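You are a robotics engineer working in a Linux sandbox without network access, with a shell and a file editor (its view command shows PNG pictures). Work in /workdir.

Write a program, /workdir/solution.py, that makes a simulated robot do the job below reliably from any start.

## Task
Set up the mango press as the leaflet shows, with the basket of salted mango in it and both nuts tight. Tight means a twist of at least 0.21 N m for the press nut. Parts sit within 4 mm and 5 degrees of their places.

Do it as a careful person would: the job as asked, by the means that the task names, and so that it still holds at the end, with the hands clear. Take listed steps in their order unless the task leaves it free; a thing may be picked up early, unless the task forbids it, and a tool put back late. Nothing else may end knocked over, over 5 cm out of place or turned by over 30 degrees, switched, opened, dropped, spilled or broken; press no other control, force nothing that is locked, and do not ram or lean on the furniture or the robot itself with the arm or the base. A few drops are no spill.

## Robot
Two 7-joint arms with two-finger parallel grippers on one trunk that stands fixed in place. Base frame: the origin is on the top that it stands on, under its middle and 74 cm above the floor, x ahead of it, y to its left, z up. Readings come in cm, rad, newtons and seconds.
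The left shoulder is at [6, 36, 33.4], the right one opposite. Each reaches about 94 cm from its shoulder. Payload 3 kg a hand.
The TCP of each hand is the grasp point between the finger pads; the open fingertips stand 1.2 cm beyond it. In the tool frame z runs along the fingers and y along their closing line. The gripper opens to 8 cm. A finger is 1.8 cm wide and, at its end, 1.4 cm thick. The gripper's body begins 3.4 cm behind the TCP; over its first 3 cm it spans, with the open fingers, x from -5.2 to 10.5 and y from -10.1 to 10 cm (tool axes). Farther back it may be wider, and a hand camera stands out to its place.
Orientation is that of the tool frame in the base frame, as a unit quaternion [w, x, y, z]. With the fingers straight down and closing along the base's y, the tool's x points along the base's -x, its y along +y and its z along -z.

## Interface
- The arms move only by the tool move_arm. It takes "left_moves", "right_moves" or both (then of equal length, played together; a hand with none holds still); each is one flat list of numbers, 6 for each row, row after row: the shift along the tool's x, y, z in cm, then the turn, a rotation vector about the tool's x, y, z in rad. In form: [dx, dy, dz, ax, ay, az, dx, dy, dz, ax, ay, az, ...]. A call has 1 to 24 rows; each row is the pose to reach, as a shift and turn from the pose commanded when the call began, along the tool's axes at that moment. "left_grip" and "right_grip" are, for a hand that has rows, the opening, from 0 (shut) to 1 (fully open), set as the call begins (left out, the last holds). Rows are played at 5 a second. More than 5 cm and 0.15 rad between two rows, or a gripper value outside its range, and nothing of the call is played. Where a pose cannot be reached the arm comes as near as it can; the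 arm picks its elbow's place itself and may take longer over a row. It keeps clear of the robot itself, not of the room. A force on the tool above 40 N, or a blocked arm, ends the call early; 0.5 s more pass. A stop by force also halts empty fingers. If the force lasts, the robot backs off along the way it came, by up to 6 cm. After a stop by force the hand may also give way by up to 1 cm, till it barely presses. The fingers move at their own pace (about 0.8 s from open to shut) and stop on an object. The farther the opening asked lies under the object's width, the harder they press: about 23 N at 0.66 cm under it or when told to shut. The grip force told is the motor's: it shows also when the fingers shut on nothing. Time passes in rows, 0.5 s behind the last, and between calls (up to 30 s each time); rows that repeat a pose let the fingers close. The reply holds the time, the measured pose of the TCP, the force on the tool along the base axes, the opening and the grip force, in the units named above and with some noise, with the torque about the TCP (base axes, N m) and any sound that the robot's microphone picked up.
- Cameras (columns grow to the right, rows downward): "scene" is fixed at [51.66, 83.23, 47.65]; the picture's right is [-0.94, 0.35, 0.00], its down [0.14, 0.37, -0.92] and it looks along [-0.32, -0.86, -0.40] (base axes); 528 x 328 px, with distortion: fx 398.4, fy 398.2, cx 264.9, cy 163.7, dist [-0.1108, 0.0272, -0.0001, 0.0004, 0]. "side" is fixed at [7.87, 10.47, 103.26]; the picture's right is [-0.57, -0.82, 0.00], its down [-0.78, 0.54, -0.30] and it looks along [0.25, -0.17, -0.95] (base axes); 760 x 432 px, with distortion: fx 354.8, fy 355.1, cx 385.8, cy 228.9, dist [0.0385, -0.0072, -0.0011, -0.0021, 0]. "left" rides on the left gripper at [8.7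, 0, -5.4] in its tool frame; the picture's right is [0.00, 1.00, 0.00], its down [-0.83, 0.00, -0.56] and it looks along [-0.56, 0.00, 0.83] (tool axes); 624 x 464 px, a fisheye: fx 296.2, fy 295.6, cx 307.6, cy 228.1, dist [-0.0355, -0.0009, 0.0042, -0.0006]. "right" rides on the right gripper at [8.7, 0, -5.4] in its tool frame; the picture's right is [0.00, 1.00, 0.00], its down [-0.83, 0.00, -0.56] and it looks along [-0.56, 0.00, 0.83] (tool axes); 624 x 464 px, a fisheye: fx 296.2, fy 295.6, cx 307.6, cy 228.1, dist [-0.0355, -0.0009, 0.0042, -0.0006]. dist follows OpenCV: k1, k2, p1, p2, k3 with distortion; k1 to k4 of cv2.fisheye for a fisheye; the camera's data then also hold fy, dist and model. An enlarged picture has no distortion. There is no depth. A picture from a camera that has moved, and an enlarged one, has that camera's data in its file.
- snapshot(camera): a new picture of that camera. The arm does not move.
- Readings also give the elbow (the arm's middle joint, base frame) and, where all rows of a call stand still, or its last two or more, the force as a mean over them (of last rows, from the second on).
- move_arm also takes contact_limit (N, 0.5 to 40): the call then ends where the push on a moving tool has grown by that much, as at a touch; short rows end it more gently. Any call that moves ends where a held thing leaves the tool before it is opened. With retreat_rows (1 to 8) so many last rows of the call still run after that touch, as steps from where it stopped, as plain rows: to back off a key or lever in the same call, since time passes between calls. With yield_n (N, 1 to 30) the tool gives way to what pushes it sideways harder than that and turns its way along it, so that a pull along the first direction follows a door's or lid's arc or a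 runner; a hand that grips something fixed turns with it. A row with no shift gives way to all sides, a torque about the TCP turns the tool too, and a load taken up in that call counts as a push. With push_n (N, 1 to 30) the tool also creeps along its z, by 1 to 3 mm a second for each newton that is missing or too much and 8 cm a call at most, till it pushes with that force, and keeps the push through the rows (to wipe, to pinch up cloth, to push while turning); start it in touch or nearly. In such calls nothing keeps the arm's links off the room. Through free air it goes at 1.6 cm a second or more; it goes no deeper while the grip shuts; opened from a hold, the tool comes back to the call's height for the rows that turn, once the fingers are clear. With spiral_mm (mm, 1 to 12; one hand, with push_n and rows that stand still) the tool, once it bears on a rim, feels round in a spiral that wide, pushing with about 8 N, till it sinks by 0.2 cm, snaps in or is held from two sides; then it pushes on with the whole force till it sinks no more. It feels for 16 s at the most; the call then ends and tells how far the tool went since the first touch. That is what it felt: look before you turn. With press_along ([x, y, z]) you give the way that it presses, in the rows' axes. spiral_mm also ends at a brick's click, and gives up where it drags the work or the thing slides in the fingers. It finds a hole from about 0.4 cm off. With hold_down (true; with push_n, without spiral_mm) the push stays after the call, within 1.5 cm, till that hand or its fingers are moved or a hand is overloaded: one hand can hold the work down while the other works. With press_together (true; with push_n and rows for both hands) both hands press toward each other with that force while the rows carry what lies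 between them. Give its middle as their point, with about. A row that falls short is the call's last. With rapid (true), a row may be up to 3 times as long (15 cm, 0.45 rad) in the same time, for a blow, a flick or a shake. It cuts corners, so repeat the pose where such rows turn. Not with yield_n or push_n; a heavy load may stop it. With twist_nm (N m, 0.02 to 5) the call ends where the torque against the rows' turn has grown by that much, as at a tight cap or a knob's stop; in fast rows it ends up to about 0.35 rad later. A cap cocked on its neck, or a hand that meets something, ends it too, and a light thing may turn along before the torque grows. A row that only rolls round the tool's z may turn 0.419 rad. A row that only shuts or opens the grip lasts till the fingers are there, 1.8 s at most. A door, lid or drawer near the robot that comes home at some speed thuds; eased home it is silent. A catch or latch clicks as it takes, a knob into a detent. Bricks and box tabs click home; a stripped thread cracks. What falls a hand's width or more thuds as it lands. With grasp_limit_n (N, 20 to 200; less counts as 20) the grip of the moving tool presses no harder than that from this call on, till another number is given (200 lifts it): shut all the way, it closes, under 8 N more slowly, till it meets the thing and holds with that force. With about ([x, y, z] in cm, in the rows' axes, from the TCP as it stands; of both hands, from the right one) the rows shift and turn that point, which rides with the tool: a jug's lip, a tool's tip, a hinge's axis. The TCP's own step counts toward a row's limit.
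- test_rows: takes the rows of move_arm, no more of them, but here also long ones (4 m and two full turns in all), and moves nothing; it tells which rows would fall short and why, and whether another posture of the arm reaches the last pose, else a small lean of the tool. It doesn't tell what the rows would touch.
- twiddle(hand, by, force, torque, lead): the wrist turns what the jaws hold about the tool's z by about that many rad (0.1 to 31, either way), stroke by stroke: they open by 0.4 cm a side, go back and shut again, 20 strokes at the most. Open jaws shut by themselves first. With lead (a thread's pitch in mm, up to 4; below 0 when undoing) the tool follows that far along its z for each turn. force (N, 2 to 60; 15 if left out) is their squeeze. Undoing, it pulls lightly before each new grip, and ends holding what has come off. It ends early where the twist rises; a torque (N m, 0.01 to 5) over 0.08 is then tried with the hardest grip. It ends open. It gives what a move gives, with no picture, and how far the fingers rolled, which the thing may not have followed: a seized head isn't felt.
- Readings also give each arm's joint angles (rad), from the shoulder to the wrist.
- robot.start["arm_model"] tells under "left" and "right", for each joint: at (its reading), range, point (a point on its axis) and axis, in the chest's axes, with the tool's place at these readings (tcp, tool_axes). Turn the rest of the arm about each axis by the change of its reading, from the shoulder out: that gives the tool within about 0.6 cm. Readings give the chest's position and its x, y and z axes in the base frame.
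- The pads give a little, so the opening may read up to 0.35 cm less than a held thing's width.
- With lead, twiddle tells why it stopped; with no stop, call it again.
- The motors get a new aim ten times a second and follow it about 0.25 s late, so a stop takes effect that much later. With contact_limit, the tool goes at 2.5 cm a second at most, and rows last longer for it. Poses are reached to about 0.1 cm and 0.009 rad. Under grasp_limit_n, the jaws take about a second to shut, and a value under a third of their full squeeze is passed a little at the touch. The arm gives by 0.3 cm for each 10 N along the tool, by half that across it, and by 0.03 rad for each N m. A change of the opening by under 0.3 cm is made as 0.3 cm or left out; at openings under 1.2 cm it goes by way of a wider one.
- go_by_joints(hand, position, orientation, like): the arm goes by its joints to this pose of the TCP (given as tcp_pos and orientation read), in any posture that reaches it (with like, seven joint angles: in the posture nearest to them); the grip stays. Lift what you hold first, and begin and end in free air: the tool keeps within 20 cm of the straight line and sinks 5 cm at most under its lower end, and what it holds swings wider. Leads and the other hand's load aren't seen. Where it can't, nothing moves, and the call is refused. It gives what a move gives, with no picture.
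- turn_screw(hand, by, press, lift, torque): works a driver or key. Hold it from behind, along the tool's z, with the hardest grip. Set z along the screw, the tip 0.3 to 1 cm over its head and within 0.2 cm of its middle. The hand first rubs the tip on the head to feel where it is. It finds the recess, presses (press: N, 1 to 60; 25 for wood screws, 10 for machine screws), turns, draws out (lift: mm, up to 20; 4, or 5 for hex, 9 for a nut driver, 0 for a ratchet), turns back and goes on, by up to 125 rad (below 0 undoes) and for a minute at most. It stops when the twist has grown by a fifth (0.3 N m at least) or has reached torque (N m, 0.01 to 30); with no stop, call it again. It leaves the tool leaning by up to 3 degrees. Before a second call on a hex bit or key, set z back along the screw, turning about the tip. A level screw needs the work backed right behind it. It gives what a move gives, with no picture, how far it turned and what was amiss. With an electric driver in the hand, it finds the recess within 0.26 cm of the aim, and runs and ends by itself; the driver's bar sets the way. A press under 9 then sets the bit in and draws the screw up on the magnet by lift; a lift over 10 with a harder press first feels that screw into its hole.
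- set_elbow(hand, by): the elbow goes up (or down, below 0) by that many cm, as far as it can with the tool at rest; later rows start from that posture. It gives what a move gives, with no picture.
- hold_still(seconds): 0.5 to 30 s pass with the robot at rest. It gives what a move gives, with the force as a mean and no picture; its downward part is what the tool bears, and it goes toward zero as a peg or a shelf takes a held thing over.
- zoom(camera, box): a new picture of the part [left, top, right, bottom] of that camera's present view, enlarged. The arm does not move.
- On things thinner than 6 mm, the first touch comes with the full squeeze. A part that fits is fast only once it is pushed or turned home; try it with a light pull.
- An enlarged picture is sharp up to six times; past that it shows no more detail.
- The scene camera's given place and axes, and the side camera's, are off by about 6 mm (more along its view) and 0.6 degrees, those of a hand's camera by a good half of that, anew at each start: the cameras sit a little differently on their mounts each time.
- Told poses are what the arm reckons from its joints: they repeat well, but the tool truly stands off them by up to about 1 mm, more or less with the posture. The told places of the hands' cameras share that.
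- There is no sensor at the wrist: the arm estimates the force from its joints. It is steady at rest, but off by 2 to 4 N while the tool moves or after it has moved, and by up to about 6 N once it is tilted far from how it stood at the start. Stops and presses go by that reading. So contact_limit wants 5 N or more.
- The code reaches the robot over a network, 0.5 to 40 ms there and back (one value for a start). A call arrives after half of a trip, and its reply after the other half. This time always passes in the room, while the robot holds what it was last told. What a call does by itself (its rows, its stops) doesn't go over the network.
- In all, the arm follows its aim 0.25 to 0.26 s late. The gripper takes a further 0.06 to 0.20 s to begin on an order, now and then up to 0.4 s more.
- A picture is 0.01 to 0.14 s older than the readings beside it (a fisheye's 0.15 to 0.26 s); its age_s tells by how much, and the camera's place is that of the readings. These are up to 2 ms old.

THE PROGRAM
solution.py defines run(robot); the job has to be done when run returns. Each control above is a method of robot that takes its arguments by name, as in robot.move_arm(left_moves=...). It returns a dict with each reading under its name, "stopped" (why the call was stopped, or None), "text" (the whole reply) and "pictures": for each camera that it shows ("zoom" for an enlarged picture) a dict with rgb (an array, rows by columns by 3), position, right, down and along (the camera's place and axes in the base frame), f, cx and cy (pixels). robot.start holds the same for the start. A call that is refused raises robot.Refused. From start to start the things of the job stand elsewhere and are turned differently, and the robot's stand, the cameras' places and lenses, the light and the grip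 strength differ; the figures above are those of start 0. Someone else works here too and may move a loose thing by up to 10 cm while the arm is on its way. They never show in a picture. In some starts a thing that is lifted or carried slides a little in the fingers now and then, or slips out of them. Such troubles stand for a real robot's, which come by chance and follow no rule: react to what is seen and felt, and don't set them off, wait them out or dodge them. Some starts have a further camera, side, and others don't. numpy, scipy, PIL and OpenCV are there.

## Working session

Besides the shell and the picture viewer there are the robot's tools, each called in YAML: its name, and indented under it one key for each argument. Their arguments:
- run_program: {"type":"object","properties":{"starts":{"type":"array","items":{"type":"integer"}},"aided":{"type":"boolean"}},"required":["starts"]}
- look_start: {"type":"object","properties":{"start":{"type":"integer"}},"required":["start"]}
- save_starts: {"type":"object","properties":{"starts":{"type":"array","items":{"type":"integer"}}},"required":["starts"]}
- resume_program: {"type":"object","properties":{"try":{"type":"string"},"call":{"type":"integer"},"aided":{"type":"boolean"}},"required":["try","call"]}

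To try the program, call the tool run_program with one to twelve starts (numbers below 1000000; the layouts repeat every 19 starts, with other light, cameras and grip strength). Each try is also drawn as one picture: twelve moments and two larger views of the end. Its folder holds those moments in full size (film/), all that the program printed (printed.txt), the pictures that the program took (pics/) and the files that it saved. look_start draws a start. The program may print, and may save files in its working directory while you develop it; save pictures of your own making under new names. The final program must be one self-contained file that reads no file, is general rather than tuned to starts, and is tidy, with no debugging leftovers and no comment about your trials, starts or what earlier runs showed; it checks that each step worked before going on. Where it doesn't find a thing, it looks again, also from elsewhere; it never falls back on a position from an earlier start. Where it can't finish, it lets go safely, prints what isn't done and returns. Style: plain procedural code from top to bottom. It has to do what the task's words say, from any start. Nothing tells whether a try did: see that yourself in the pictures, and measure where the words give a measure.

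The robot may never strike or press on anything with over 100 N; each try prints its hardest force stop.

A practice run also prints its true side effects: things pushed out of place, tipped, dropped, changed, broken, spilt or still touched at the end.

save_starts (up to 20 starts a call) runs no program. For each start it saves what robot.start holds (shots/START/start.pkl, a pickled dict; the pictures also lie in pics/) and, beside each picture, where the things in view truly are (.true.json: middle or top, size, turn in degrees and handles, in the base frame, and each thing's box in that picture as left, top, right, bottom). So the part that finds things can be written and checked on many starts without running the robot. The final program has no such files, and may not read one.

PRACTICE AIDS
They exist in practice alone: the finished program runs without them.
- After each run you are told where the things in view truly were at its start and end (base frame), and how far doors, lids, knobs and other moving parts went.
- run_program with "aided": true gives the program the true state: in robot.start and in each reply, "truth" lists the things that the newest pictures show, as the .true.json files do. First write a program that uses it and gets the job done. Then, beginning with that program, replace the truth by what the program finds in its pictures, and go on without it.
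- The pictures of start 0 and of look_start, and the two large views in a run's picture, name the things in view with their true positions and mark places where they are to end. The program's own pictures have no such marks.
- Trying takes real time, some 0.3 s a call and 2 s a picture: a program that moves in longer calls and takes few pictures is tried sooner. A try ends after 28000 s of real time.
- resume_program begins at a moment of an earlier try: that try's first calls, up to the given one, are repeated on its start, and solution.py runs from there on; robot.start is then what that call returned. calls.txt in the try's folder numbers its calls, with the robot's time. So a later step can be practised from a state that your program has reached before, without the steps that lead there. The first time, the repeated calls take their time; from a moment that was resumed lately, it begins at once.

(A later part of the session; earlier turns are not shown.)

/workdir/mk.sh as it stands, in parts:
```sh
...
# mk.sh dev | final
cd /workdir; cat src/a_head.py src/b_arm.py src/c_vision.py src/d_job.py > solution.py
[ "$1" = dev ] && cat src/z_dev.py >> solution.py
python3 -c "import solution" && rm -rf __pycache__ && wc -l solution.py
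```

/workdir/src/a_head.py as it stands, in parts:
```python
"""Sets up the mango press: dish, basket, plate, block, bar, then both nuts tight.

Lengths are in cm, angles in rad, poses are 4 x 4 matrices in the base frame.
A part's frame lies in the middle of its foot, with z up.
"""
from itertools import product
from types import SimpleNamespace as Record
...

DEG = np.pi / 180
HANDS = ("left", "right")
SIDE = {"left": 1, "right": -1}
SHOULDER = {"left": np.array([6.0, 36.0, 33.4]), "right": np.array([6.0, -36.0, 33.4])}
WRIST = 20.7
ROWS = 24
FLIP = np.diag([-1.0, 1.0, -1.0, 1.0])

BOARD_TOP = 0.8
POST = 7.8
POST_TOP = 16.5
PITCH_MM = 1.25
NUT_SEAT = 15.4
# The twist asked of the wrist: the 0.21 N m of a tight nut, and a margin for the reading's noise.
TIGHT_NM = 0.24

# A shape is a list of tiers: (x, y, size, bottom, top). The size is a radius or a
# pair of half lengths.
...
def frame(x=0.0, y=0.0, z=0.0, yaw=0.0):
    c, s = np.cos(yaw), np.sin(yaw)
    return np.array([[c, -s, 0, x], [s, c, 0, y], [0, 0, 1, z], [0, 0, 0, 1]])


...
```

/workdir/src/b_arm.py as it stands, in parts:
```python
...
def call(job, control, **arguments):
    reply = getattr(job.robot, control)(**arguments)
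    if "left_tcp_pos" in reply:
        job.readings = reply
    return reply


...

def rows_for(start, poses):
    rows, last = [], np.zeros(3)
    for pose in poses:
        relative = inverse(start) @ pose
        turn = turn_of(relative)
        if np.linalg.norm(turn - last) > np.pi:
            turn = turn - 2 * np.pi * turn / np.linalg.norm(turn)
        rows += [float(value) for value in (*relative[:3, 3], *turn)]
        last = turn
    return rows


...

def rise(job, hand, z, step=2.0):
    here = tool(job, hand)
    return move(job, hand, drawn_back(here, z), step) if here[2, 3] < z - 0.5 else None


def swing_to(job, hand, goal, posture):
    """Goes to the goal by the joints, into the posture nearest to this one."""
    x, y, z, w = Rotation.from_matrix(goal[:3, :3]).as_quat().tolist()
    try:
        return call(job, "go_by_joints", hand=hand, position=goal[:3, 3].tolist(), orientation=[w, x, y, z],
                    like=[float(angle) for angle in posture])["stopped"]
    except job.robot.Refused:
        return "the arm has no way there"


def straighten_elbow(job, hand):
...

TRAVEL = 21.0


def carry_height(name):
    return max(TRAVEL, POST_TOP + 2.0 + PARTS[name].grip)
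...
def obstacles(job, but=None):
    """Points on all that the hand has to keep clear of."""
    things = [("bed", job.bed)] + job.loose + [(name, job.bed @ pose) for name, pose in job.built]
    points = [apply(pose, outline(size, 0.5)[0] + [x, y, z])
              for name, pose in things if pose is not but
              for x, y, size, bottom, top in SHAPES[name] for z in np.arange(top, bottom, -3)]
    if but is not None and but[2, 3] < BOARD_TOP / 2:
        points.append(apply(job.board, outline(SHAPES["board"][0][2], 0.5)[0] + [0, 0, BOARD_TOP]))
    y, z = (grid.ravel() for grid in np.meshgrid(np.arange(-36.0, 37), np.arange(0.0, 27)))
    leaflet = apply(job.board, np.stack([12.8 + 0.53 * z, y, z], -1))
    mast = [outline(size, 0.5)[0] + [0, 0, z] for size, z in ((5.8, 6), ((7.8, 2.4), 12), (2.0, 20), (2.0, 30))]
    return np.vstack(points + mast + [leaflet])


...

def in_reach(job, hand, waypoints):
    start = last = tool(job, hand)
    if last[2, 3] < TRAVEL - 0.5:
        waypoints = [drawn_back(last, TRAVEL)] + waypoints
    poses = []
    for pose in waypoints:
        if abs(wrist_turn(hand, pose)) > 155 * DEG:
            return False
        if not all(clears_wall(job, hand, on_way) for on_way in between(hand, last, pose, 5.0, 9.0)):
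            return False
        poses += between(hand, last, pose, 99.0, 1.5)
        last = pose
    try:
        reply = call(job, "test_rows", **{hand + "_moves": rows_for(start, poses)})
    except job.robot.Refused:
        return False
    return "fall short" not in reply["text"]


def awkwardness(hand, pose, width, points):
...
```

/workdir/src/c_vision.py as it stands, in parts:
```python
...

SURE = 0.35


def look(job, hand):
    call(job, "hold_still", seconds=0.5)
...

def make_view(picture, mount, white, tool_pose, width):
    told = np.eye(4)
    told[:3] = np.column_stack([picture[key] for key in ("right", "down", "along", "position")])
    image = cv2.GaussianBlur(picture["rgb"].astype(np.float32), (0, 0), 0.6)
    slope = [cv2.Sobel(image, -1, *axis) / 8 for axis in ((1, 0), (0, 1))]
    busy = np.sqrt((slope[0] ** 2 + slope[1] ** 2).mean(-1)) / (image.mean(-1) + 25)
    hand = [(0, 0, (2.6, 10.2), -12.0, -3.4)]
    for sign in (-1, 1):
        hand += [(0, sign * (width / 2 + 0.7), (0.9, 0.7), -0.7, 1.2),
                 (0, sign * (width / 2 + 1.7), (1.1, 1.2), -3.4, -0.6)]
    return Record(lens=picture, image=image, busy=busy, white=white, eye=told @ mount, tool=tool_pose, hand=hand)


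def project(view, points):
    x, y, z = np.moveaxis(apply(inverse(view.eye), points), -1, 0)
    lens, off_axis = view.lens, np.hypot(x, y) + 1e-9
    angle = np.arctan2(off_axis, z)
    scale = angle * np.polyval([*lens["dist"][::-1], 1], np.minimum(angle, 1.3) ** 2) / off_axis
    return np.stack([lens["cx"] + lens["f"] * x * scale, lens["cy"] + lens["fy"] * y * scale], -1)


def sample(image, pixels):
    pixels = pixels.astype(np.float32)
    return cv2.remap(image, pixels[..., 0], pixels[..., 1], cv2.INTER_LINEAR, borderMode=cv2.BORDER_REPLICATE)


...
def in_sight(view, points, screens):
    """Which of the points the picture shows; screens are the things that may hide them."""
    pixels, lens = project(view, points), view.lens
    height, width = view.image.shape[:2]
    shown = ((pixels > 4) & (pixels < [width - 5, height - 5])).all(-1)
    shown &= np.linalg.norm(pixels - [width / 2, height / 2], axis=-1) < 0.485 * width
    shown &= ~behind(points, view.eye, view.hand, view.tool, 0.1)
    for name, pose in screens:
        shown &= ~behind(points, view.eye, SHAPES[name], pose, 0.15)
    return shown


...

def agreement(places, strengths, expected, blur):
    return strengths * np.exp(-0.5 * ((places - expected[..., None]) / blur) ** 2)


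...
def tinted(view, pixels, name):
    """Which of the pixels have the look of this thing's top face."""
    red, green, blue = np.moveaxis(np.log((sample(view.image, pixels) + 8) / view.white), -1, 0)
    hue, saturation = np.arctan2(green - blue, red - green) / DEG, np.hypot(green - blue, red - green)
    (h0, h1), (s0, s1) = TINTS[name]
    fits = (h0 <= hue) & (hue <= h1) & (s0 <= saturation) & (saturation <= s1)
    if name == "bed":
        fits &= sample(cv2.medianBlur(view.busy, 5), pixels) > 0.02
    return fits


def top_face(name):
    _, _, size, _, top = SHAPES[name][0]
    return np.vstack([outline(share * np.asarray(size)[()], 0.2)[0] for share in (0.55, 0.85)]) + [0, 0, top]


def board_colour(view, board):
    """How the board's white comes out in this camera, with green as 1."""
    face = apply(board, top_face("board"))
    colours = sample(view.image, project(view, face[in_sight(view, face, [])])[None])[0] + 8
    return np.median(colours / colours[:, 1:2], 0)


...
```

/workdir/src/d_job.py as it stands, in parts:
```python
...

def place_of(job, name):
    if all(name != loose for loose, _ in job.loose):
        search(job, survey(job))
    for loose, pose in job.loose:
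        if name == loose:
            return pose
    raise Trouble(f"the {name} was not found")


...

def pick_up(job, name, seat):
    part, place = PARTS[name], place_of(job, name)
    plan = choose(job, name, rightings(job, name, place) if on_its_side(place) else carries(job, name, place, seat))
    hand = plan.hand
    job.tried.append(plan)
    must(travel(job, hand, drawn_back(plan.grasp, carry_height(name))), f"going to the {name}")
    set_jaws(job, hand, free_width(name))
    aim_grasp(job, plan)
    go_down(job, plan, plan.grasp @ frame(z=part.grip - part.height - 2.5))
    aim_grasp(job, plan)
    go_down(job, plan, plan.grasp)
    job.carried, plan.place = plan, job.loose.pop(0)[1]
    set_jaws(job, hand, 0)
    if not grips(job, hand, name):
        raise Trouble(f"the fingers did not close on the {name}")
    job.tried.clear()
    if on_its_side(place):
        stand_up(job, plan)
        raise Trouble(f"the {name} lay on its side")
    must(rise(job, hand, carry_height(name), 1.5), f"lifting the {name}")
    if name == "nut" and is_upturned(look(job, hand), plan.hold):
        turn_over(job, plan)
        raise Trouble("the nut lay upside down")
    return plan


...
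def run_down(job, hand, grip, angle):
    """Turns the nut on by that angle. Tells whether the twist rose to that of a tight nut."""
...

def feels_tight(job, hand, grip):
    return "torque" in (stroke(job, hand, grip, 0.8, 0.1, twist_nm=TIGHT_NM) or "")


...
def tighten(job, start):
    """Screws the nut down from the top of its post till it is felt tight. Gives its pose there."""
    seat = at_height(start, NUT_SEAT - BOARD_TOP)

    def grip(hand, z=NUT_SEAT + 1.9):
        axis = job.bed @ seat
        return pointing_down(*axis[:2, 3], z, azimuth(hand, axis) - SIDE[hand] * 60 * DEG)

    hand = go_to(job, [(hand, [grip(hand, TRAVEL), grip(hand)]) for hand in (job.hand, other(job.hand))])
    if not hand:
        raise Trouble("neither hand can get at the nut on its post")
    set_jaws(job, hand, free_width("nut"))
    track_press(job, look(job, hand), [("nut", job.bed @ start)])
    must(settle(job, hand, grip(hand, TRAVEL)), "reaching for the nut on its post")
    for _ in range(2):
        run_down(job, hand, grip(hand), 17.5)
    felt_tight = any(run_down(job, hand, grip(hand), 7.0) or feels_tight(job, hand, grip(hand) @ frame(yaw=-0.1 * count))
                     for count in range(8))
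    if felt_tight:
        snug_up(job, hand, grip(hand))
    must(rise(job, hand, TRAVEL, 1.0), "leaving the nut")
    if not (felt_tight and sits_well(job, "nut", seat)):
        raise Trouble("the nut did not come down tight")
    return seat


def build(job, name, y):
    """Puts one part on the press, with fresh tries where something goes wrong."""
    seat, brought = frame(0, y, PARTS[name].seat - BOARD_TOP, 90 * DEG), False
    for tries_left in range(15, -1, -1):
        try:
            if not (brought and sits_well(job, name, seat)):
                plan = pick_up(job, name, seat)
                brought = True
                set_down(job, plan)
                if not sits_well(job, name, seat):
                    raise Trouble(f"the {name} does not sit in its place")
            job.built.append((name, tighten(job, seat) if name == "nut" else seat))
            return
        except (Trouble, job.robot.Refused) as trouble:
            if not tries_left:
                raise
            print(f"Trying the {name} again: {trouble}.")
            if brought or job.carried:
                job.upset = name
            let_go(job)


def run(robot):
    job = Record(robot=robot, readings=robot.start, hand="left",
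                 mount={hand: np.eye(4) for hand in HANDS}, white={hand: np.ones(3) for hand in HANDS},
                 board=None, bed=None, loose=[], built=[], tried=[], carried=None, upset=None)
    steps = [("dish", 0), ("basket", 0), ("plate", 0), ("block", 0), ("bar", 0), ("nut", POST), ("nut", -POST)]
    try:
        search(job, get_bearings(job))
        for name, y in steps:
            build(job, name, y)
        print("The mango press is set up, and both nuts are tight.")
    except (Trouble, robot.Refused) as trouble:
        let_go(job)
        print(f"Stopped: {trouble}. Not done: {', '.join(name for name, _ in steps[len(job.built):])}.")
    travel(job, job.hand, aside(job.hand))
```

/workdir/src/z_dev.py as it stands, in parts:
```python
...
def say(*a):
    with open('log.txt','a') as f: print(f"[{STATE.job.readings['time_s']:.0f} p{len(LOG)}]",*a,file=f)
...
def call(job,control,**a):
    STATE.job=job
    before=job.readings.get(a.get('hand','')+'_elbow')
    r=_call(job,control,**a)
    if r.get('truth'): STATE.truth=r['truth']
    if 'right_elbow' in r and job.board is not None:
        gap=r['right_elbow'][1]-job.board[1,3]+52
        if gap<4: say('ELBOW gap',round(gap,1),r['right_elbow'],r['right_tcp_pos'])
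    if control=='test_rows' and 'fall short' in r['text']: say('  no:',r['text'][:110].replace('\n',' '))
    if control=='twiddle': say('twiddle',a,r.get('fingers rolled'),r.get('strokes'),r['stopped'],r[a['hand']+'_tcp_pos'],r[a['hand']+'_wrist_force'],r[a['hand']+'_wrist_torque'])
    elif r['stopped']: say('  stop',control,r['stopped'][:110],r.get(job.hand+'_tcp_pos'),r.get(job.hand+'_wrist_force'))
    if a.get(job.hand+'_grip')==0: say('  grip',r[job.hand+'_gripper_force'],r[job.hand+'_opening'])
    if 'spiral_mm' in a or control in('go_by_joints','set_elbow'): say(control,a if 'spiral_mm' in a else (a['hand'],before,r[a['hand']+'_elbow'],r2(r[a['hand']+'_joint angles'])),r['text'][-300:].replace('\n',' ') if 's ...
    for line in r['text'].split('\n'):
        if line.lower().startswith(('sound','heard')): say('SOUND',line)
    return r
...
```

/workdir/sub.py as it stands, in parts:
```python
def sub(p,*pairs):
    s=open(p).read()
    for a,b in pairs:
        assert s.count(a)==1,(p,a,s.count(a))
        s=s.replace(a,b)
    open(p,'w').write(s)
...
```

```bash
cd /workdir
python3 - <<'E'
from sub import *
sub('src/a_head.py',
('''"""Sets up the mango press: dish, basket, plate, block, bar, then both nuts tight.

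''','''"""Sets up the mango press: dish, basket, plate, block, bar, then both nuts tight.

The hand cameras find each thing by laying a model of its edges on the picture. A part is
measured again before the grasp, in the fingers, and on its seat; what went wrong is redone.

'''),
('''DEG = np.pi / 180
HANDS = ("left", "right")
SIDE = {"left": 1, "right": -1}
SHOULDER = {"left": np.array([6.0, 36.0, 33.4]), "right": np.array([6.0, -36.0, 33.4])}
WRIST = 20.7
ROWS = 24
FLIP = np.diag([-1.0, 1.0, -1.0, 1.0])

BOARD_TOP = 0.8
POST = 7.8
POST_TOP = 16.5
PITCH_MM = 1.25
NUT_SEAT = 15.4
# The twist asked of the wrist: the 0.21 N m of a tight nut, and a margin for the reading's noise.
TIGHT_NM = 0.24
''','''DEG = np.pi / 180
HANDS = ("left", "right")
SIDE = {"left": 1, "right": -1}
SHOULDER = {"left": np.array([6.0, 36.0, 33.4]), "right": np.array([6.0, -36.0, 33.4])}
FLIP = np.diag([-1.0, 1.0, -1.0, 1.0])  # a tool that points straight down
WRIST = 20.7  # from the grasp point back to the wrist
ROWS = 24  # of one call, at the most
TRAVEL = 21.0  # a height at which the empty hand clears the press
SURE = 0.35  # the least merit of a fit that counts as seen

BOARD_TOP = 0.8
POST = 7.8  # from the middle of the bed to each post
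POST_TOP = 16.5
NUT_SEAT = 15.4
PITCH_MM = 1.25
TIGHT_NM = 0.24  # the 0.21 N m of a tight nut, and a margin for the reading's noise
'''))
sub('src/b_arm.py',
('''TRAVEL = 21.0


''',''),
('''    reply = getattr(job.robot, control)(**arguments)
''','''    """Gives the robot's reply and keeps its readings. A refused call counts as stopped."""
    try:
        reply = getattr(job.robot, control)(**arguments)
    except job.robot.Refused as refusal:
        return {"stopped": f"{control} was refused ({refusal})"}
'''),
('''    try:
        return call(job, "go_by_joints", hand=hand, position=goal[:3, 3].tolist(), orientation=[w, x, y, z],
                    like=[float(angle) for angle in posture])["stopped"]
    except job.robot.Refused:
        return "the arm has no way there"
''','''    return call(job, "go_by_joints", hand=hand, position=goal[:3, 3].tolist(), orientation=[w, x, y, z],
                like=[float(angle) for angle in posture])["stopped"]
'''),
('''    try:
        reply = call(job, "test_rows", **{hand + "_moves": rows_for(start, poses)})
    except job.robot.Refused:
        return False
    return "fall short" not in reply["text"]
''','''    reply = call(job, "test_rows", **{hand + "_moves": rows_for(start, poses)})
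    return not reply["stopped"] and "fall short" not in reply["text"]
'''),
('''def rows_for(start, poses):
''','''def rows_for(start, poses):
    """The poses as rows for move_arm, counted from the start."""
'''),
('''def rise(job, hand, z, step=2.0):
''','''def rise(job, hand, z, step=2.0):
    """Draws the hand back along its fingers to that height, unless it is there already."""
'''),
('''def in_reach(job, hand, waypoints):
''','''def in_reach(job, hand, waypoints):
    """Whether the hand can go through these poses from where it is."""
'''),
('''    """Points on all that the hand has to keep clear of."""''','''    """Points on all that the hand has to keep clear of: the parts, the leaflet and the robot's mast."""'''),
)
sub('src/c_vision.py',
('''SURE = 0.35


''',''),
('''    pixels, lens = project(view, points), view.lens
    height''','''    pixels = project(view, points)
    height'''),
('''    colours = sample(view.image, project(view, face[in_sight(view, face, [])])[None])[0] + 8
''','''    colours = sample(view.image, project(view, face)[None])[0][in_sight(view, face, [])] + 8
'''),
('''def make_view(picture, mount, white, tool_pose, width):
''','''def make_view(picture, mount, white, tool_pose, width):
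    """A picture with the camera's true place, a map of its texture and the shape of the hand in it."""
'''),
('''def project(view, points):
''','''def project(view, points):
    """Where the points show in the fisheye picture."""
'''),
('''def agreement(places, strengths, expected, blur):
''','''def agreement(places, strengths, expected, blur):
    """How well each edge in the picture bears out the offset that is expected of it."""
'''),
('''def top_face(name):
''','''def top_face(name):
    """Points spread over the top of the thing's widest tier."""
'''),
('''    """Which of the pixels have the look of this thing's top face."""''','''    """Which of the pixels have the look of this thing's top face. The bed's granite is speckled."""'''),
)
sub('src/d_job.py',
('''    felt_tight = any(run_down(job, hand, grip(hand), 7.0) or feels_tight(job, hand, grip(hand) @ frame(yaw=-0.1 * count))
                     for count in range(8))
''','''    felt_tight = any(run_down(job, hand, grip(hand), 7.0) or feels_tight(job, hand, grip(hand) @ frame(yaw=yaw))
                     for yaw in np.arange(8) * -0.1)
'''),
('except (Trouble, job.robot.Refused) as trouble:','except Trouble as trouble:'),
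('except (Trouble, robot.Refused) as trouble:','except Trouble as trouble:'),
('''def place_of(job, name):
''','''def place_of(job, name):
    """Where a loose part of this kind was last seen; if nowhere, the hands look for it anew."""
'''),
('''def pick_up(job, name, seat):
''','''def pick_up(job, name, seat):
    """Takes the part up, right way round, and gives the plan for carrying it to its seat."""
'''),
('''def feels_tight(job, hand, grip):
''','''def feels_tight(job, hand, grip):
    """Whether a slow stroke meets the twist of a tight nut."""
'''),
('''    job = Record(robot=robot, readings=robot.start, hand="left",
''','''    # loose and built list the parts on the table and on the press, tried the grasps that failed,
    # carried is the plan of the part in the hand, and upset names a part that may have fallen.
    job = Record(robot=robot, readings=robot.start, hand="left",
'''),
)
sub('src/z_dev.py',("if control=='test_rows' and 'fall short' in r['text']","if 'text' not in r: say('  stop REFUSED',r['stopped'][:200]); return r\n    if control=='test_rows' and 'fall short' in r['text']"))
E
./mk.sh final; awk 'length>120{print FILENAME": "FNR": "length}' solution.py; grep -n "Refused\|open(\|truth\|start [0-9]" solution.py; grep -h "test_rows" runs/048_start88/calls.txt | head -3 | cut -c1-200; grep -c "stop test_rows" runs/048*/log.txt; cp solution.py final_v1.py
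```

```text
1278 solution.py
179:    except job.robot.Refused as refusal:
13 18.0 s test_rows
19 25.1 s test_rows
24 30.0 s test_rows
runs/048_start76/log.txt:0
runs/048_start80/log.txt:0
runs/048_start83/log.txt:0
runs/048_start84/log.txt:0
runs/048_start85/log.txt:0
runs/048_start86/log.txt:0
runs/048_start87/log.txt:0
runs/048_start88/log.txt:0
```

run_program:
  starts: [100,101,102,103,104,105,106,107,108,109]

```text
start 100: the program ran to its end; ended at 968 s after 520 calls; force stops 0; side effects: none; picture: runs/049_start100/film.png
truly, at the start (base frame, cm): brine dish middle [38.2, 22.8, 2.1], turned -90.0 degrees; mango basket middle [38.8, -16.2, 4.3], turned -90.0 degrees; pressing plate middle [26.5, 19.8, 2.3], turned 81.0 degrees; pressure block middle [22.1, 10.9, 3.5], turned -45.0 degrees; press bar middle [23.8, -26.6, 1.6], turned 55.0 degrees; press nut middle [23.1, -2.6, 1.5], turned 125.0 degrees; press nut middle [33.6, -26.1, 1.5], turned 171.0 degrees; mango press leaflet middle [57.9, 9.7, 13.3], turned -89.0 degrees; press bed middle [33.0, 3.3, 8.6], turned -90.0 degrees; press work board middle [33.0, 3.3, 0.4], turned -90.0 degrees
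truly, at the end (base frame, cm): brine dish middle [32.9, 3.4, 4.2], turned -76.0 degrees; mango basket middle [33.0, 3.4, 6.8], turned -60.0 degrees; pressing plate middle [33.1, 3.4, 10.0], turned 119.0 degrees; pressure block middle [33.0, 3.4, 12.0], turned 4.0 degrees; press bar middle [32.9, 3.3, 14.6], turned 89.0 degrees; press nut middle [32.9, -4.4, 16.1], turned 21.0 degrees; press nut middle [33.1, 11.2, 16.1], turned 146.0 degrees; mango press leaflet middle [57.9, 9.7, 13.3], turned -89.0 degrees
Trying the basket again: the basket has been moved.
Trying the plate again: while lifting the plate: stopped in row 5 (right hand): the held thing left the tool.
The mango press is set up, and both nuts are tight.

start 101: the program ran to its end; ended at 890 s after 489 calls; force stops 0; side effects: none; picture: runs/049_start101/film.png
truly, at the start (base frame, cm): brine dish middle [38.2, 22.8, 2.1], turned -90.0 degrees; mango basket middle [38.8, -16.2, 4.3], turned -90.0 degrees; pressing plate middle [24.7, 23.6, 2.3], turned 31.0 degrees; pressure block middle [39.0, 32.4, 3.5], turned 145.0 degrees; press bar middle [23.8, -18.9, 1.6], turned -90.0 degrees; press nut middle [31.7, -20.8, 1.5], turned 176.0 degrees; press nut middle [39.6, -23.9, 1.5], turned -145.0 degrees; mango press leaflet middle [59.0, 4.2, 13.3], turned -83.0 degrees; press bed middle [33.0, 3.3, 8.6], turned -90.0 degrees; press work board middle [33.0, 3.3, 0.4], turned -90.0 degrees
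truly, at the end (base frame, cm): brine dish middle [32.8, 3.3, 4.2], turned -122.0 degrees; mango basket middle [32.8, 3.3, 6.8], turned -91.0 degrees; pressing plate middle [32.8, 3.3, 10.0], turned 43.0 degrees; pressure block middle [32.7, 3.3, 12.0], turned 109.0 degrees; press bar middle [32.7, 3.3, 14.6], turned -91.0 degrees; press nut middle [32.7, -4.5, 16.1], turned 139.0 degrees; press nut middle [32.9, 11.1, 16.1], turned -87.0 degrees; mango press leaflet middle [59.0, 4.2, 13.3], turned -83.0 degrees
The mango press is set up, and both nuts are tight.

start 102: the program ran to its end; ended at 1251 s after 650 calls; force stops 0; side effects: none; picture: runs/049_start102/film.png
truly, at the start (base frame, cm): brine dish middle [38.2, 22.8, 2.1], turned -90.0 degrees; mango basket middle [38.8, -16.2, 4.3], turned -90.0 degrees; pressing plate middle [21.6, 22.0, 2.3], turned 5.0 degrees; pressure block middle [26.0, 31.6, 3.5], turned -90.0 degrees; press bar middle [23.8, -18.9, 1.6], turned -90.0 degrees; press nut middle [30.9, -20.9, 1.5], turned -31.0 degrees; press nut middle [39.6, -27.1, 1.5], turned 117.0 degrees; mango press leaflet middle [57.4, 3.0, 13.3], turned -92.0 degrees; press bed middle [33.0, 3.3, 8.6], turned -90.0 degrees; press work board middle [33.0, 3.3, 0.4], turned -90.0 degrees
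truly, at the end (base frame, cm): brine dish middle [32.9, 3.0, 4.2], turned -125.0 degrees; mango basket middle [33.0, 3.0, 6.8], turned -92.0 degrees; pressing plate middle [32.9, 3.0, 10.0], turned 29.0 degrees; pressure block middle [32.9, 2.9, 12.0], turned -80.0 degrees; press bar middle [32.8, 3.0, 14.6], turned -91.0 degrees; press nut middle [33.1, 10.8, 16.1], turned -58.0 degrees; press nut middle [32.7, -4.8, 16.1], turned -168.0 degrees; mango press leaflet middle [57.4, 3.0, 13.3], turned -92.0 degrees
Trying the nut again: while bringing the nut to the press: stopped in row 5 (right hand): the held thing left the tool.
Trying the nut again: the nut did not come down tight.
Trying the nut again: the nut has been moved.
The mango press is set up, and both nuts are tight.

start 103: the program ran to its end; ended at 860 s after 484 calls; force stops 0; side effects: none; picture: runs/049_start103/film.png
truly, at the start (base frame, cm): brine dish middle [38.2, 22.8, 2.1], turned -90.0 degrees; mango basket middle [37.4, -15.3, 4.3], turned -90.0 degrees; pressing plate middle [21.7, 21.8, 2.3], turned 29.0 degrees; pressure block middle [37.6, 32.8, 3.5], turned -131.0 degrees; press bar middle [23.8, -18.9, 1.6], turned -90.0 degrees; press nut middle [30.0, -13.2, 1.5], turned -90.0 degrees; press nut middle [28.5, -24.0, 1.5], turned -171.0 degrees; mango press leaflet middle [57.7, 9.5, 13.3], turned -93.0 degrees; press bed middle [33.0, 3.3, 8.6], turned -90.0 degrees; press work board middle [33.0, 3.3, 0.4], turned -90.0 degrees
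truly, at the end (base frame, cm): brine dish middle [33.0, 3.4, 4.2], turned -121.0 degrees; mango basket middle [33.0, 3.4, 6.8], turned -91.0 degrees; pressing plate middle [33.0, 3.4, 10.0], turned 34.0 degrees; pressure block middle [33.0, 3.5, 12.0], turned -152.0 degrees; press bar middle [33.0, 3.4, 14.6], turned -90.0 degrees; press nut middle [32.9, -4.4, 16.1], turned -98.0 degrees; press nut middle [33.0, 11.2, 16.1], turned 177.0 degrees; mango press leaflet middle [57.7, 9.5, 13.3], turned -93.0 degrees
The mango press is set up, and both nuts are tight.

start 104: the program ran to its end; ended at 1133 s after 644 calls; force stops 0; side effects: none; picture: runs/049_start104/film.png
truly, at the start (base frame, cm): brine dish middle [38.2, 12.8, 2.1], turned -90.0 degrees; mango basket middle [38.8, -26.2, 4.3], turned -90.0 degrees; pressing plate middle [27.5, 13.2, 2.3], turned 171.0 degrees; pressure block middle [38.3, 21.9, 3.5], turned -70.0 degrees; press bar middle [23.8, -28.9, 1.6], turned -90.0 degrees; press nut middle [43.3, -35.7, 1.5], turned -82.0 degrees; press nut middle [31.5, -28.1, 1.5], turned 119.0 degrees; mango press leaflet middle [58.6, 3.4, 13.3], turned -87.0 degrees; press bed middle [33.0, -6.7, 8.6], turned -90.0 degrees; press work board middle [33.0, -6.7, 0.4], turned -90.0 degrees
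truly, at the end (base frame, cm): brine dish middle [29.3, -11.3, 4.2], turned -111.0 degrees; mango basket middle [29.3, -11.4, 6.8], turned -51.0 degrees; pressing plate middle [29.3, -11.4, 10.0], turned -140.0 degrees; pressure block middle [29.3, -11.3, 12.0], turned -41.0 degrees; press bar middle [29.2, -11.3, 14.6], turned -84.0 degrees; press nut middle [28.4, -3.5, 16.1], turned -1.0 degrees; press nut middle [30.2, -19.0, 16.1], turned 111.0 degrees; mango press leaflet middle [58.6, 3.4, 13.3], turned -87.0 degrees
Trying the nut again: while reaching for the nut on its post: stopped in row 6 (left hand): the force on the tool changed by as much as was asked.
Trying the nut again: while snugging the nut up: stopped in row 5 (right hand): the held thing left the tool.
The mango press is set up, and both nuts are tight.

start 105: the program ran to its end; ended at 941 s after 514 calls; force stops 0; side effects: none; picture: runs/049_start105/film.png
truly, at the start (base frame, cm): brine dish middle [38.2, 22.8, 2.1], turned -90.0 degrees; mango basket middle [38.8, -16.2, 4.3], turned -90.0 degrees; pressing plate middle [26.7, 23.2, 2.3], turned -23.0 degrees; pressure block middle [31.5, 33.4, 3.5], turned 51.0 degrees; press bar middle [23.8, -18.9, 1.6], turned -90.0 degrees; press nut middle [39.4, -23.5, 1.5], turned -87.0 degrees; press nut middle [34.3, -27.3, 1.5], turned 17.0 degrees; mango press leaflet middle [60.9, -3.4, 13.3], turned -92.0 degrees
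truly, at the end (base frame, cm): brine dish middle [33.0, 3.3, 4.2], turned -121.0 degrees; mango basket middle [33.1, 3.3, 6.8], turned -88.0 degrees; pressing plate middle [33.0, 3.3, 10.0], turned -14.0 degrees; pressure block middle [33.0, 3.3, 12.0], turned 61.0 degrees; press bar middle [33.0, 3.3, 14.6], turned -90.0 degrees; press nut middle [33.0, 11.1, 16.1], turned -30.0 degrees; press nut middle [33.0, -4.5, 16.1], turned 71.0 degrees; mango press leaflet middle [60.9, -3.4, 13.3], turned -92.0 degrees
Trying the nut again: the nut has been moved.
The mango press is set up, and both nuts are tight.

start 106: the program ran to its end; ended at 1059 s after 602 calls; force stops 0; side effects: none; picture: runs/049_start106/film.png
truly, at the start (base frame, cm): brine dish middle [38.2, 22.8, 2.1], turned -90.0 degrees; mango basket middle [38.8, -16.2, 4.3], turned -90.0 degrees; pressing plate middle [21.6, 28.7, 2.3], turned -34.0 degrees; pressure block middle [35.7, 32.5, 3.5], turned 153.0 degrees; press bar middle [23.8, -18.9, 1.6], turned -90.0 degrees; press nut middle [37.7, -23.8, 1.5], turned -67.0 degrees; press nut middle [30.5, -25.7, 1.5], turned -90.0 degrees; mango press leaflet middle [58.7, 5.7, 13.3], turned -96.0 degrees; press bed middle [33.0, 3.3, 8.6], turned -90.0 degrees; press work board middle [33.0, 3.3, 0.4], turned -90.0 degrees
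truly, at the end (base frame, cm): brine dish middle [32.7, 3.3, 4.2], turned -93.0 degrees; mango basket middle [32.8, 3.3, 6.8], turned -94.0 degrees; pressing plate middle [32.9, 3.3, 10.0], turned -40.0 degrees; pressure block middle [32.9, 3.2, 12.0], turned 146.0 degrees; press bar middle [32.7, 3.2, 14.6], turned -91.0 degrees; press nut middle [33.0, 11.1, 16.1], turned -24.0 degrees; press nut middle [32.6, -4.5, 16.1], turned -115.0 degrees; mango press leaflet middle [58.7, 5.7, 13.3], turned -96.0 degrees
Trying the dish again: the dish has been moved.
Trying the basket again: while lifting the basket: stopped in row 8 (right hand): the held thing left the tool.
Trying the basket again: the basket has been moved.
Trying the nut again: while lifting the nut: stopped in row 5 (left hand): the held thing left the tool.
Trying the nut again: while lifting the nut: stopped in row 8 (left hand): the held thing left the tool.
The mango press is set up, and both nuts are tight.

start 107: the program ran to its end; ended at 1005 s after 584 calls; force stops 0; side effects: none; picture: runs/049_start107/film.png
truly, at the start (base frame, cm): brine dish middle [38.2, 22.8, 2.1], turned -90.0 degrees; mango basket middle [38.8, -16.2, 4.3], turned -90.0 degrees; pressing plate middle [23.4, 20.7, 2.3], turned -173.0 degrees; pressure block middle [35.0, 33.3, 3.5], turned 157.0 degrees; press bar middle [21.7, -26.1, 1.6], turned -48.0 degrees; press nut middle [23.9, -10.8, 1.5], turned 155.0 degrees; press nut middle [39.2, -25.6, 1.5], turned 177.0 degrees; mango press leaflet middle [58.2, 11.3, 13.3], turned -93.0 degrees; press bed middle [33.0, 3.3, 8.6], turned -90.0 degrees; press work board middle [33.0, 3.3, 0.4], turned -90.0 degrees
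truly, at the end (base frame, cm): brine dish middle [34.7, -1.5, 4.2], turned -112.0 degrees; mango basket middle [34.8, -1.6, 6.8], turned -78.0 degrees; pressing plate middle [34.8, -1.6, 10.0], turned -143.0 degrees; pressure block middle [34.8, -1.5, 12.0], turned 173.0 degrees; press bar middle [34.7, -1.5, 14.6], turned -81.0 degrees; press nut middle [33.5, 6.3, 16.1], turned 63.0 degrees; press nut middle [35.9, -9.1, 16.1], turned -147.0 degrees; mango press leaflet middle [58.2, 11.3, 13.3], turned -93.0 degrees
Trying the bar again: the bar does not lie in the fingers as it should.
The mango press is set up, and both nuts are tight.

start 108: the program ran to its end; ended at 1012 s after 558 calls; force stops 0; side effects: none; picture: runs/049_start108/film.png
truly, at the start (base frame, cm): brine dish middle [33.2, 22.8, 2.1], turned -90.0 degrees; mango basket middle [33.8, -16.2, 4.3], turned -90.0 degrees; pressing plate middle [21.0, 21.8, 2.3], turned -90.0 degrees; pressure block middle [32.0, 32.7, 3.5], turned -116.0 degrees; press bar middle [18.8, -18.9, 1.6], turned -90.0 degrees; press nut middle [33.3, -26.8, 1.5], turned 42.0 degrees; press nut middle [17.1, -2.5, 1.5], turned -106.0 degrees; mango press leaflet middle [53.8, -8.0, 13.3], turned -89.0 degrees; press bed middle [28.0, 3.3, 8.6], turned -90.0 degrees; press work board middle [28.0, 3.3, 0.4], turned -90.0 degrees
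truly, at the end (base frame, cm): brine dish middle [28.0, 3.2, 4.2], turned -123.0 degrees; mango basket middle [28.0, 3.2, 6.8], turned -62.0 degrees; pressing plate middle [28.1, 3.2, 10.0], turned -62.0 degrees; pressure block middle [28.1, 3.2, 12.0], turned -120.0 degrees; press bar middle [28.0, 3.2, 14.6], turned -92.0 degrees; press nut middle [28.2, 11.1, 16.1], turned -48.0 degrees; press nut middle [27.8, -4.5, 16.1], turned -56.0 degrees; mango press leaflet middle [53.8, -8.0, 13.3], turned -89.0 degrees
Trying the block again: while lifting the block: stopped in row 5 (right hand): the held thing left the tool.
Trying the block again: while lifting the block: stopped in row 5 (right hand): the held thing left the tool.
The mango press is set up, and both nuts are tight.

start 109: the program ran to its end; ended at 892 s after 489 calls; force stops 0; side effects: none; picture: runs/049_start109/film.png
truly, at the start (base frame, cm): brine dish middle [38.2, 22.8, 2.1], turned -90.0 degrees; mango basket middle [37.4, -14.4, 4.3], turned -169.0 degrees; pressing plate middle [21.8, 23.0, 2.3], turned 33.0 degrees; pressure block middle [21.2, 13.2, 3.5], turned -67.0 degrees; press bar middle [23.8, -18.9, 1.6], turned -90.0 degrees; press nut middle [30.0, -13.2, 1.5], turned -90.0 degrees; press nut middle [36.2, -24.8, 1.5], turned 3.0 degrees; mango press leaflet middle [60.2, 10.0, 13.3], turned -89.0 degrees
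truly, at the end (base frame, cm): brine dish middle [33.1, 3.4, 4.2], turned -124.0 degrees; mango basket middle [33.1, 3.4, 6.8], turned -169.0 degrees; pressing plate middle [33.2, 3.4, 10.0], turned 27.0 degrees; pressure block middle [33.2, 3.3, 12.0], turned -133.0 degrees; press bar middle [33.0, 3.4, 14.6], turned -91.0 degrees; press nut middle [32.9, -4.4, 16.1], turned -139.0 degrees; press nut middle [33.2, 11.2, 16.1], turned -3.0 degrees; mango press leaflet middle [60.2, 10.0, 13.3], turned -89.0 degrees
The mango press is set up, and both nuts are tight.
```

```bash
cd /workdir; cmp solution.py final_v1.py; ls runs/049_start104 runs/049_start104/film; cat runs/049_start104/printed.txt; awk '{print $4}' runs/049_start104/calls.txt | sort | uniq -c; grep -n twiddle runs/049_start104/calls.txt | cut -c1-200; echo; grep -n twiddle runs/049_start102/calls.txt | cut -c1-200
```

```text
runs/049_start104:
calls.txt
film
film.png
pics
printed.txt
solution.py

runs/049_start104/film:
00_0s.png
01_33s.png
02_64s.png
03_101s.png
04_148s.png
05_187s.png
06_268s.png
07_331s.png
08_570s.png
09_887s.png
10_996s.png
11_1133s.png
Trying the nut again: while reaching for the nut on its post: stopped in row 6 (left hand): the force on the tool changed by as much as was asked.
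Trying the nut again: while snugging the nut up: stopped in row 5 (right hand): the held thing left the tool.
The mango press is set up, and both nuts are tight.
      2 go_by_joints
     61 hold_still
    483 move_arm
     61 snapshot
     25 test_rows
     12 twiddle
299:299 439.0 s twiddle
306:306 510.1 s twiddle
313:313 541.1 s twiddle
423:423 726.7 s twiddle
430:430 798.5 s twiddle
437:437 830.2 s twiddle
495:495 907.1 s twiddle
502:502 925.4 s twiddle
509:509 943.9 s twiddle
575:575 1028.8 s twiddle
582:582 1048.7 s twiddle
589:589 1067.9 s twiddle

298:298 447.6 s twiddle
305:305 520.5 s twiddle
312:312 554.0 s twiddle
407:407 725.6 s twiddle
414:414 799.5 s twiddle
421:421 834.7 s twiddle
581:581 1072.4 s twiddle
588:588 1143.1 s twiddle
595:595 1185.4 s twiddle
```

View /workdir/runs/049_start104/film.png

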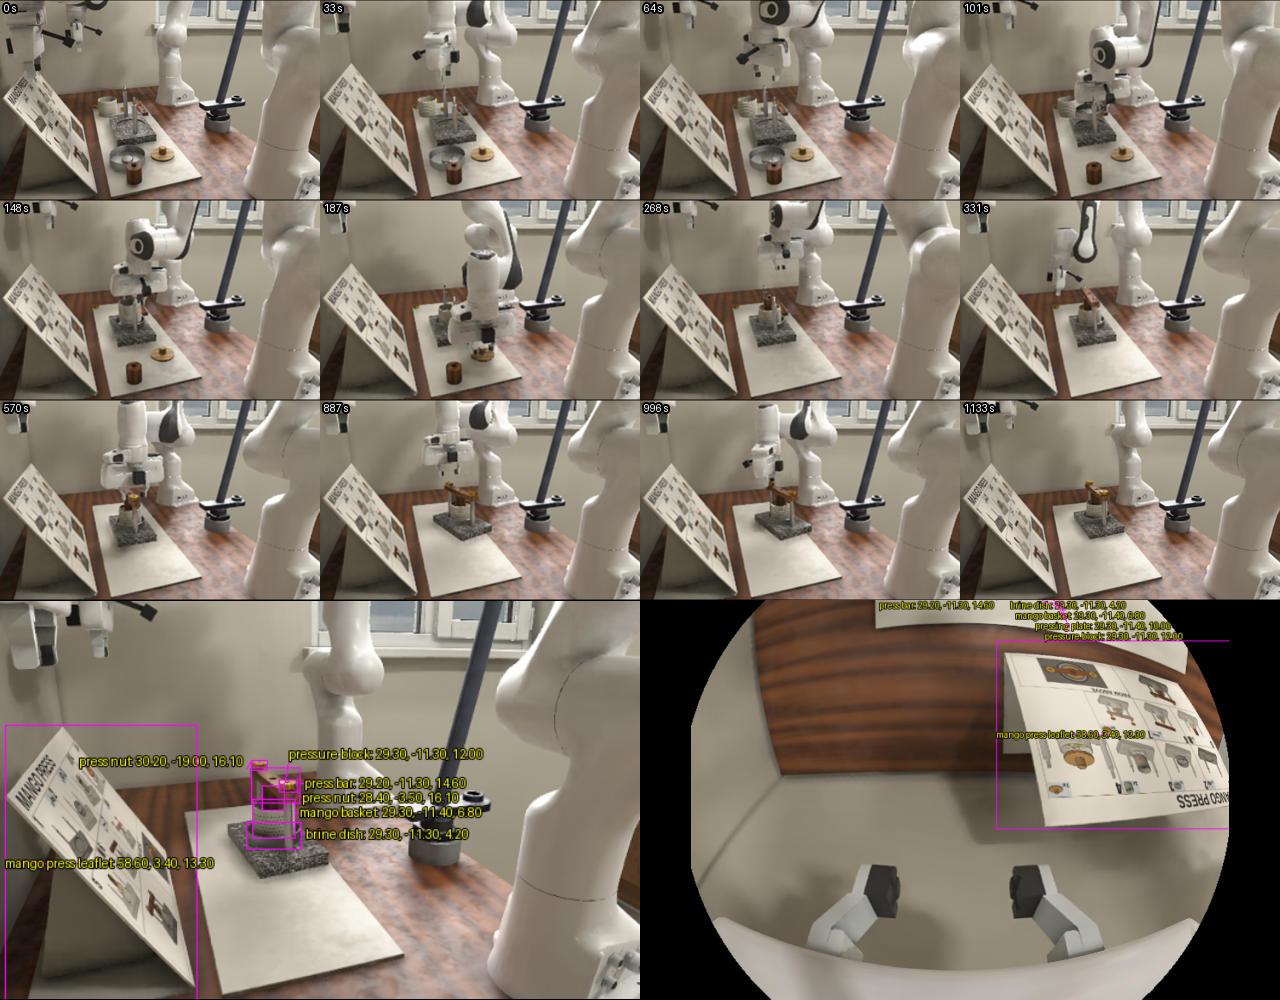

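```bash
cd /workdir && sed -n 428,496p runs/049_start104/calls.txt | awk '{printf "%s:%s:%s ", $1,$2,$4} END{print ""}'; ls runs/049_start104/pics | tr '\n' ' '; echo; ls runs/049_start107/pics | tr '\n' ' '; echo; ls runs/049_start107/film; ls runs/049_start102/pics | tr '\n' ' '; cat mont.py
```

```text
428:731.6:move_arm 429:732.3:move_arm 430:798.5:twiddle 431:799.7:move_arm 432:801.2:move_arm 433:802.1:move_arm 434:802.8:move_arm 435:803.5:move_arm 436:804.2:move_arm 437:830.2:twiddle 438:831.4:move_arm 439:832.1:move_arm 440:832.8:move_arm 441:833.5:move_arm 442:834.2:move_arm 443:834.9:move_arm 444:836.4:move_arm 445:837.9:move_arm 446:838.9:move_arm 447:840.4:move_arm 448:841.5:move_arm 449:842.1:move_arm 450:842.9:move_arm 451:843.5:move_arm 452:845.0:move_arm 453:846.5:move_arm 454:847.5:move_arm 455:849.0:move_arm 456:850.3:move_arm 457:851.0:move_arm 458:851.7:move_arm 459:852.4:move_arm 460:853.9:move_arm 461:855.4:move_arm 462:856.7:move_arm 463:858.0:move_arm 464:859.5:move_arm 465:860.2:move_arm 466:861.7:move_arm 467:863.2:move_arm 468:865.6:move_arm 469:867.1:move_arm 470:869.2:move_arm 471:870.1:move_arm 472:871.1:hold_still 473:871.1:snapshot 474:874.5:move_arm 475:876.0:move_arm 476:876.0:test_rows 477:877.7:move_arm 478:879.0:move_arm 479:880.0:hold_still 480:880.0:snapshot 481:881.0:test_rows 482:881.9:move_arm 483:883.0:go_by_joints 484:885.0:move_arm 485:885.6:move_arm 486:886.7:hold_still 487:886.7:snapshot 488:887.5:move_arm 489:888.2:move_arm 490:888.9:move_arm 491:891.4:move_arm 492:892.1:move_arm 493:892.8:move_arm 494:893.5:move_arm 495:907.1:twiddle 496:908.3:move_arm 
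000_left.json 000_left.png 000_right.json 000_right.png 000_scene.json 000_scene.png 000_side.json 000_side.png 009_left.json 009_left.png 012_right.json 012_right.png 022_right.json 022_right.png 028_right.json 028_right.png 034_right.json 034_right.png 044_left.json 044_left.png 050_left.json 050_left.png 055_left.json 055_left.png 064_left.json 064_left.png 073_left.json 073_left.png 085_left.json 085_left.png 091_left.json 091_left.png 099_left.json 099_left.png 104_left.json 104_left.png 110_left.json 110_left.png 118_left.json 118_left.png 130_left.json 130_left.png 136_left.json 136_left.png 143_left.json 143_left.png 148_left.json 148_left.png 158_right.json 158_right.png 166_right.json 166_right.png 177_right.json 177_right.png 182_right.json 182_right.png 189_right.json 189_right.png 194_right.json 194_right.png 201_right.json 201_right.png 209_right.json 209_right.png 220_right.json 220_right.png 224_right.json 224_right.png 232_right.json 232_right.png 236_right.json 236_right.png 247_left.json 247_left.png 255_left.json 255_left.png 266_left.json 266_left.png 270_left.json 270_left.png 277_left.json 277_left.png 282_left.json 282_left.png 290_right.json 290_right.png 295_right.json 295_right.png 303_right.json 303_right.png 308_right.json 308_right.png 312_right.json 312_right.png 319_right.json 319_right.png 323_right.json 323_right.png 328_right.json 328_right.png 408_right.json 408_right.png 419_left.json 419_left.png 426_left.json 426_left.png 434_left.json 434_left.png 439_left.json 439_left.png 443_left.json 443_left.png 450_left.json 450_left.png 454_left.json 454_left.png 459_left.json 459_left.png 520_left.json 520_left.png 527_right.json 527_right.png 535_right.json 535_right.png 612_right.json 612_right.png 617_right.json 617_right.png 694_right.json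 694_right.png 
000_left.json 000_left.png 000_right.json 000_right.png 000_scene.json 000_scene.png 000_side.json 000_side.png 008_left.json 008_left.png 010_right.json 010_right.png 020_right.json 020_right.png 026_right.json 026_right.png 032_right.json 032_right.png 042_left.json 042_left.png 047_left.json 047_left.png 053_left.json 053_left.png 062_right.json 062_right.png 071_right.json 071_right.png 079_right.json 079_right.png 091_right.json 091_right.png 097_right.json 097_right.png 105_right.json 105_right.png 109_right.json 109_right.png 116_right.json 116_right.png 124_right.json 124_right.png 136_right.json 136_right.png 142_right.json 142_right.png 149_right.json 149_right.png 154_right.json 154_right.png 160_right.json 160_right.png 168_right.json 168_right.png 179_right.json 179_right.png 184_right.json 184_right.png 191_right.json 191_right.png 196_right.json 196_right.png 205_right.json 205_right.png 213_right.json 213_right.png 224_right.json 224_right.png 228_right.json 228_right.png 236_right.json 236_right.png 240_right.json 240_right.png 264_left.json 264_left.png 272_left.json 272_left.png 282_left.json 282_left.png 287_left.json 287_left.png 294_left.json 294_left.png 298_left.json 298_left.png 309_left.json 309_left.png 314_left.json 314_left.png 319_left.json 319_left.png 340_left.json 340_left.png 348_left.json 348_left.png 358_left.json 358_left.png 363_left.json 363_left.png 370_left.json 370_left.png 374_left.json 374_left.png 382_left.json 382_left.png 389_left.json 389_left.png 398_left.json 398_left.png 402_left.json 402_left.png 406_left.json 406_left.png 413_left.json 413_left.png 417_left.json 417_left.png 422_left.json 422_left.png 502_left.json 502_left.png 510_right.json 510_right.png 518_right.json 518_right.png 526_right.json 526_right.png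 530_right.json 530_right.png 534_right.json 534_right.png 541_right.json 541_right.png 545_right.json 545_right.png 550_right.json 550_right.png 629_right.json 629_right.png 
00_0s.png
01_27s.png
02_73s.png
03_111s.png
04_159s.png
05_198s.png
06_277s.png
07_344s.png
08_476s.png
09_687s.png
10_950s.png
11_1005s.png
000_left.json 000_left.png 000_right.json 000_right.png 000_scene.json 000_scene.png 000_side.json 000_side.png 009_left.json 009_left.png 012_right.json 012_right.png 022_right.json 022_right.png 028_right.json 028_right.png 033_right.json 033_right.png 043_left.json 043_left.png 049_left.json 049_left.png 055_left.json 055_left.png 067_right.json 067_right.png 072_right.json 072_right.png 084_right.json 084_right.png 090_right.json 090_right.png 098_right.json 098_right.png 103_right.json 103_right.png 109_right.json 109_right.png 117_right.json 117_right.png 129_right.json 129_right.png 135_right.json 135_right.png 142_right.json 142_right.png 147_right.json 147_right.png 153_right.json 153_right.png 161_right.json 161_right.png 172_right.json 172_right.png 177_right.json 177_right.png 184_right.json 184_right.png 189_right.json 189_right.png 198_right.json 198_right.png 206_right.json 206_right.png 217_right.json 217_right.png 221_right.json 221_right.png 229_right.json 229_right.png 233_right.json 233_right.png 243_left.json 243_left.png 251_left.json 251_left.png 262_left.json 262_left.png 266_left.json 266_left.png 274_left.json 274_left.png 278_left.json 278_left.png 285_left.json 285_left.png 292_left.json 292_left.png 300_left.json 300_left.png 304_left.json 304_left.png 309_left.json 309_left.png 316_left.json 316_left.png 320_left.json 320_left.png 325_left.json 325_left.png 405_left.json 405_left.png 414_right.json 414_right.png 421_right.json 421_right.png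 429_right.json 429_right.png 436_right.json 436_right.png 441_right.json 441_right.png 528_right.json 528_right.png 532_right.json 532_right.png 539_right.json 539_right.png 541_right.json 541_right.png 546_right.json 546_right.png 551_right.json 551_right.png 559_right.json 559_right.png 561_right.json 561_right.png 567_right.json 567_right.png 574_right.json 574_right.png 581_right.json 581_right.png 588_right.json 588_right.png 596_right.json 596_right.png 601_right.json 601_right.png 605_right.json 605_right.png 612_right.json 612_right.png 616_right.json 616_right.png 621_right.json 621_right.png 699_right.json 699_right.png import cv2,numpy as np,sys
d=sys.argv[1]; n=int(sys.argv[2]); names=sys.argv[3:]
ims=[]
for a in names:
    im=cv2.imread(f'{d}/{a}.png')
    if im is None: im=np.zeros((624,624,3),np.uint8)
    im=np.ascontiguousarray(im[::-1,::-1])
    im=cv2.copyMakeBorder(im,0,max(0,624-im.shape[0]),0,max(0,624-im.shape[1]),0)[:624,:624].copy()
    cv2.putText(im,a,(5,20),0,0.7,(0,255,255),2); ims.append(im)
while len(ims)%n: ims.append(np.zeros_like(ims[0]))
cv2.imwrite('m.png',np.vstack([np.hstack(ims[i:i+n]) for i in range(0,len(ims),n)]))
```

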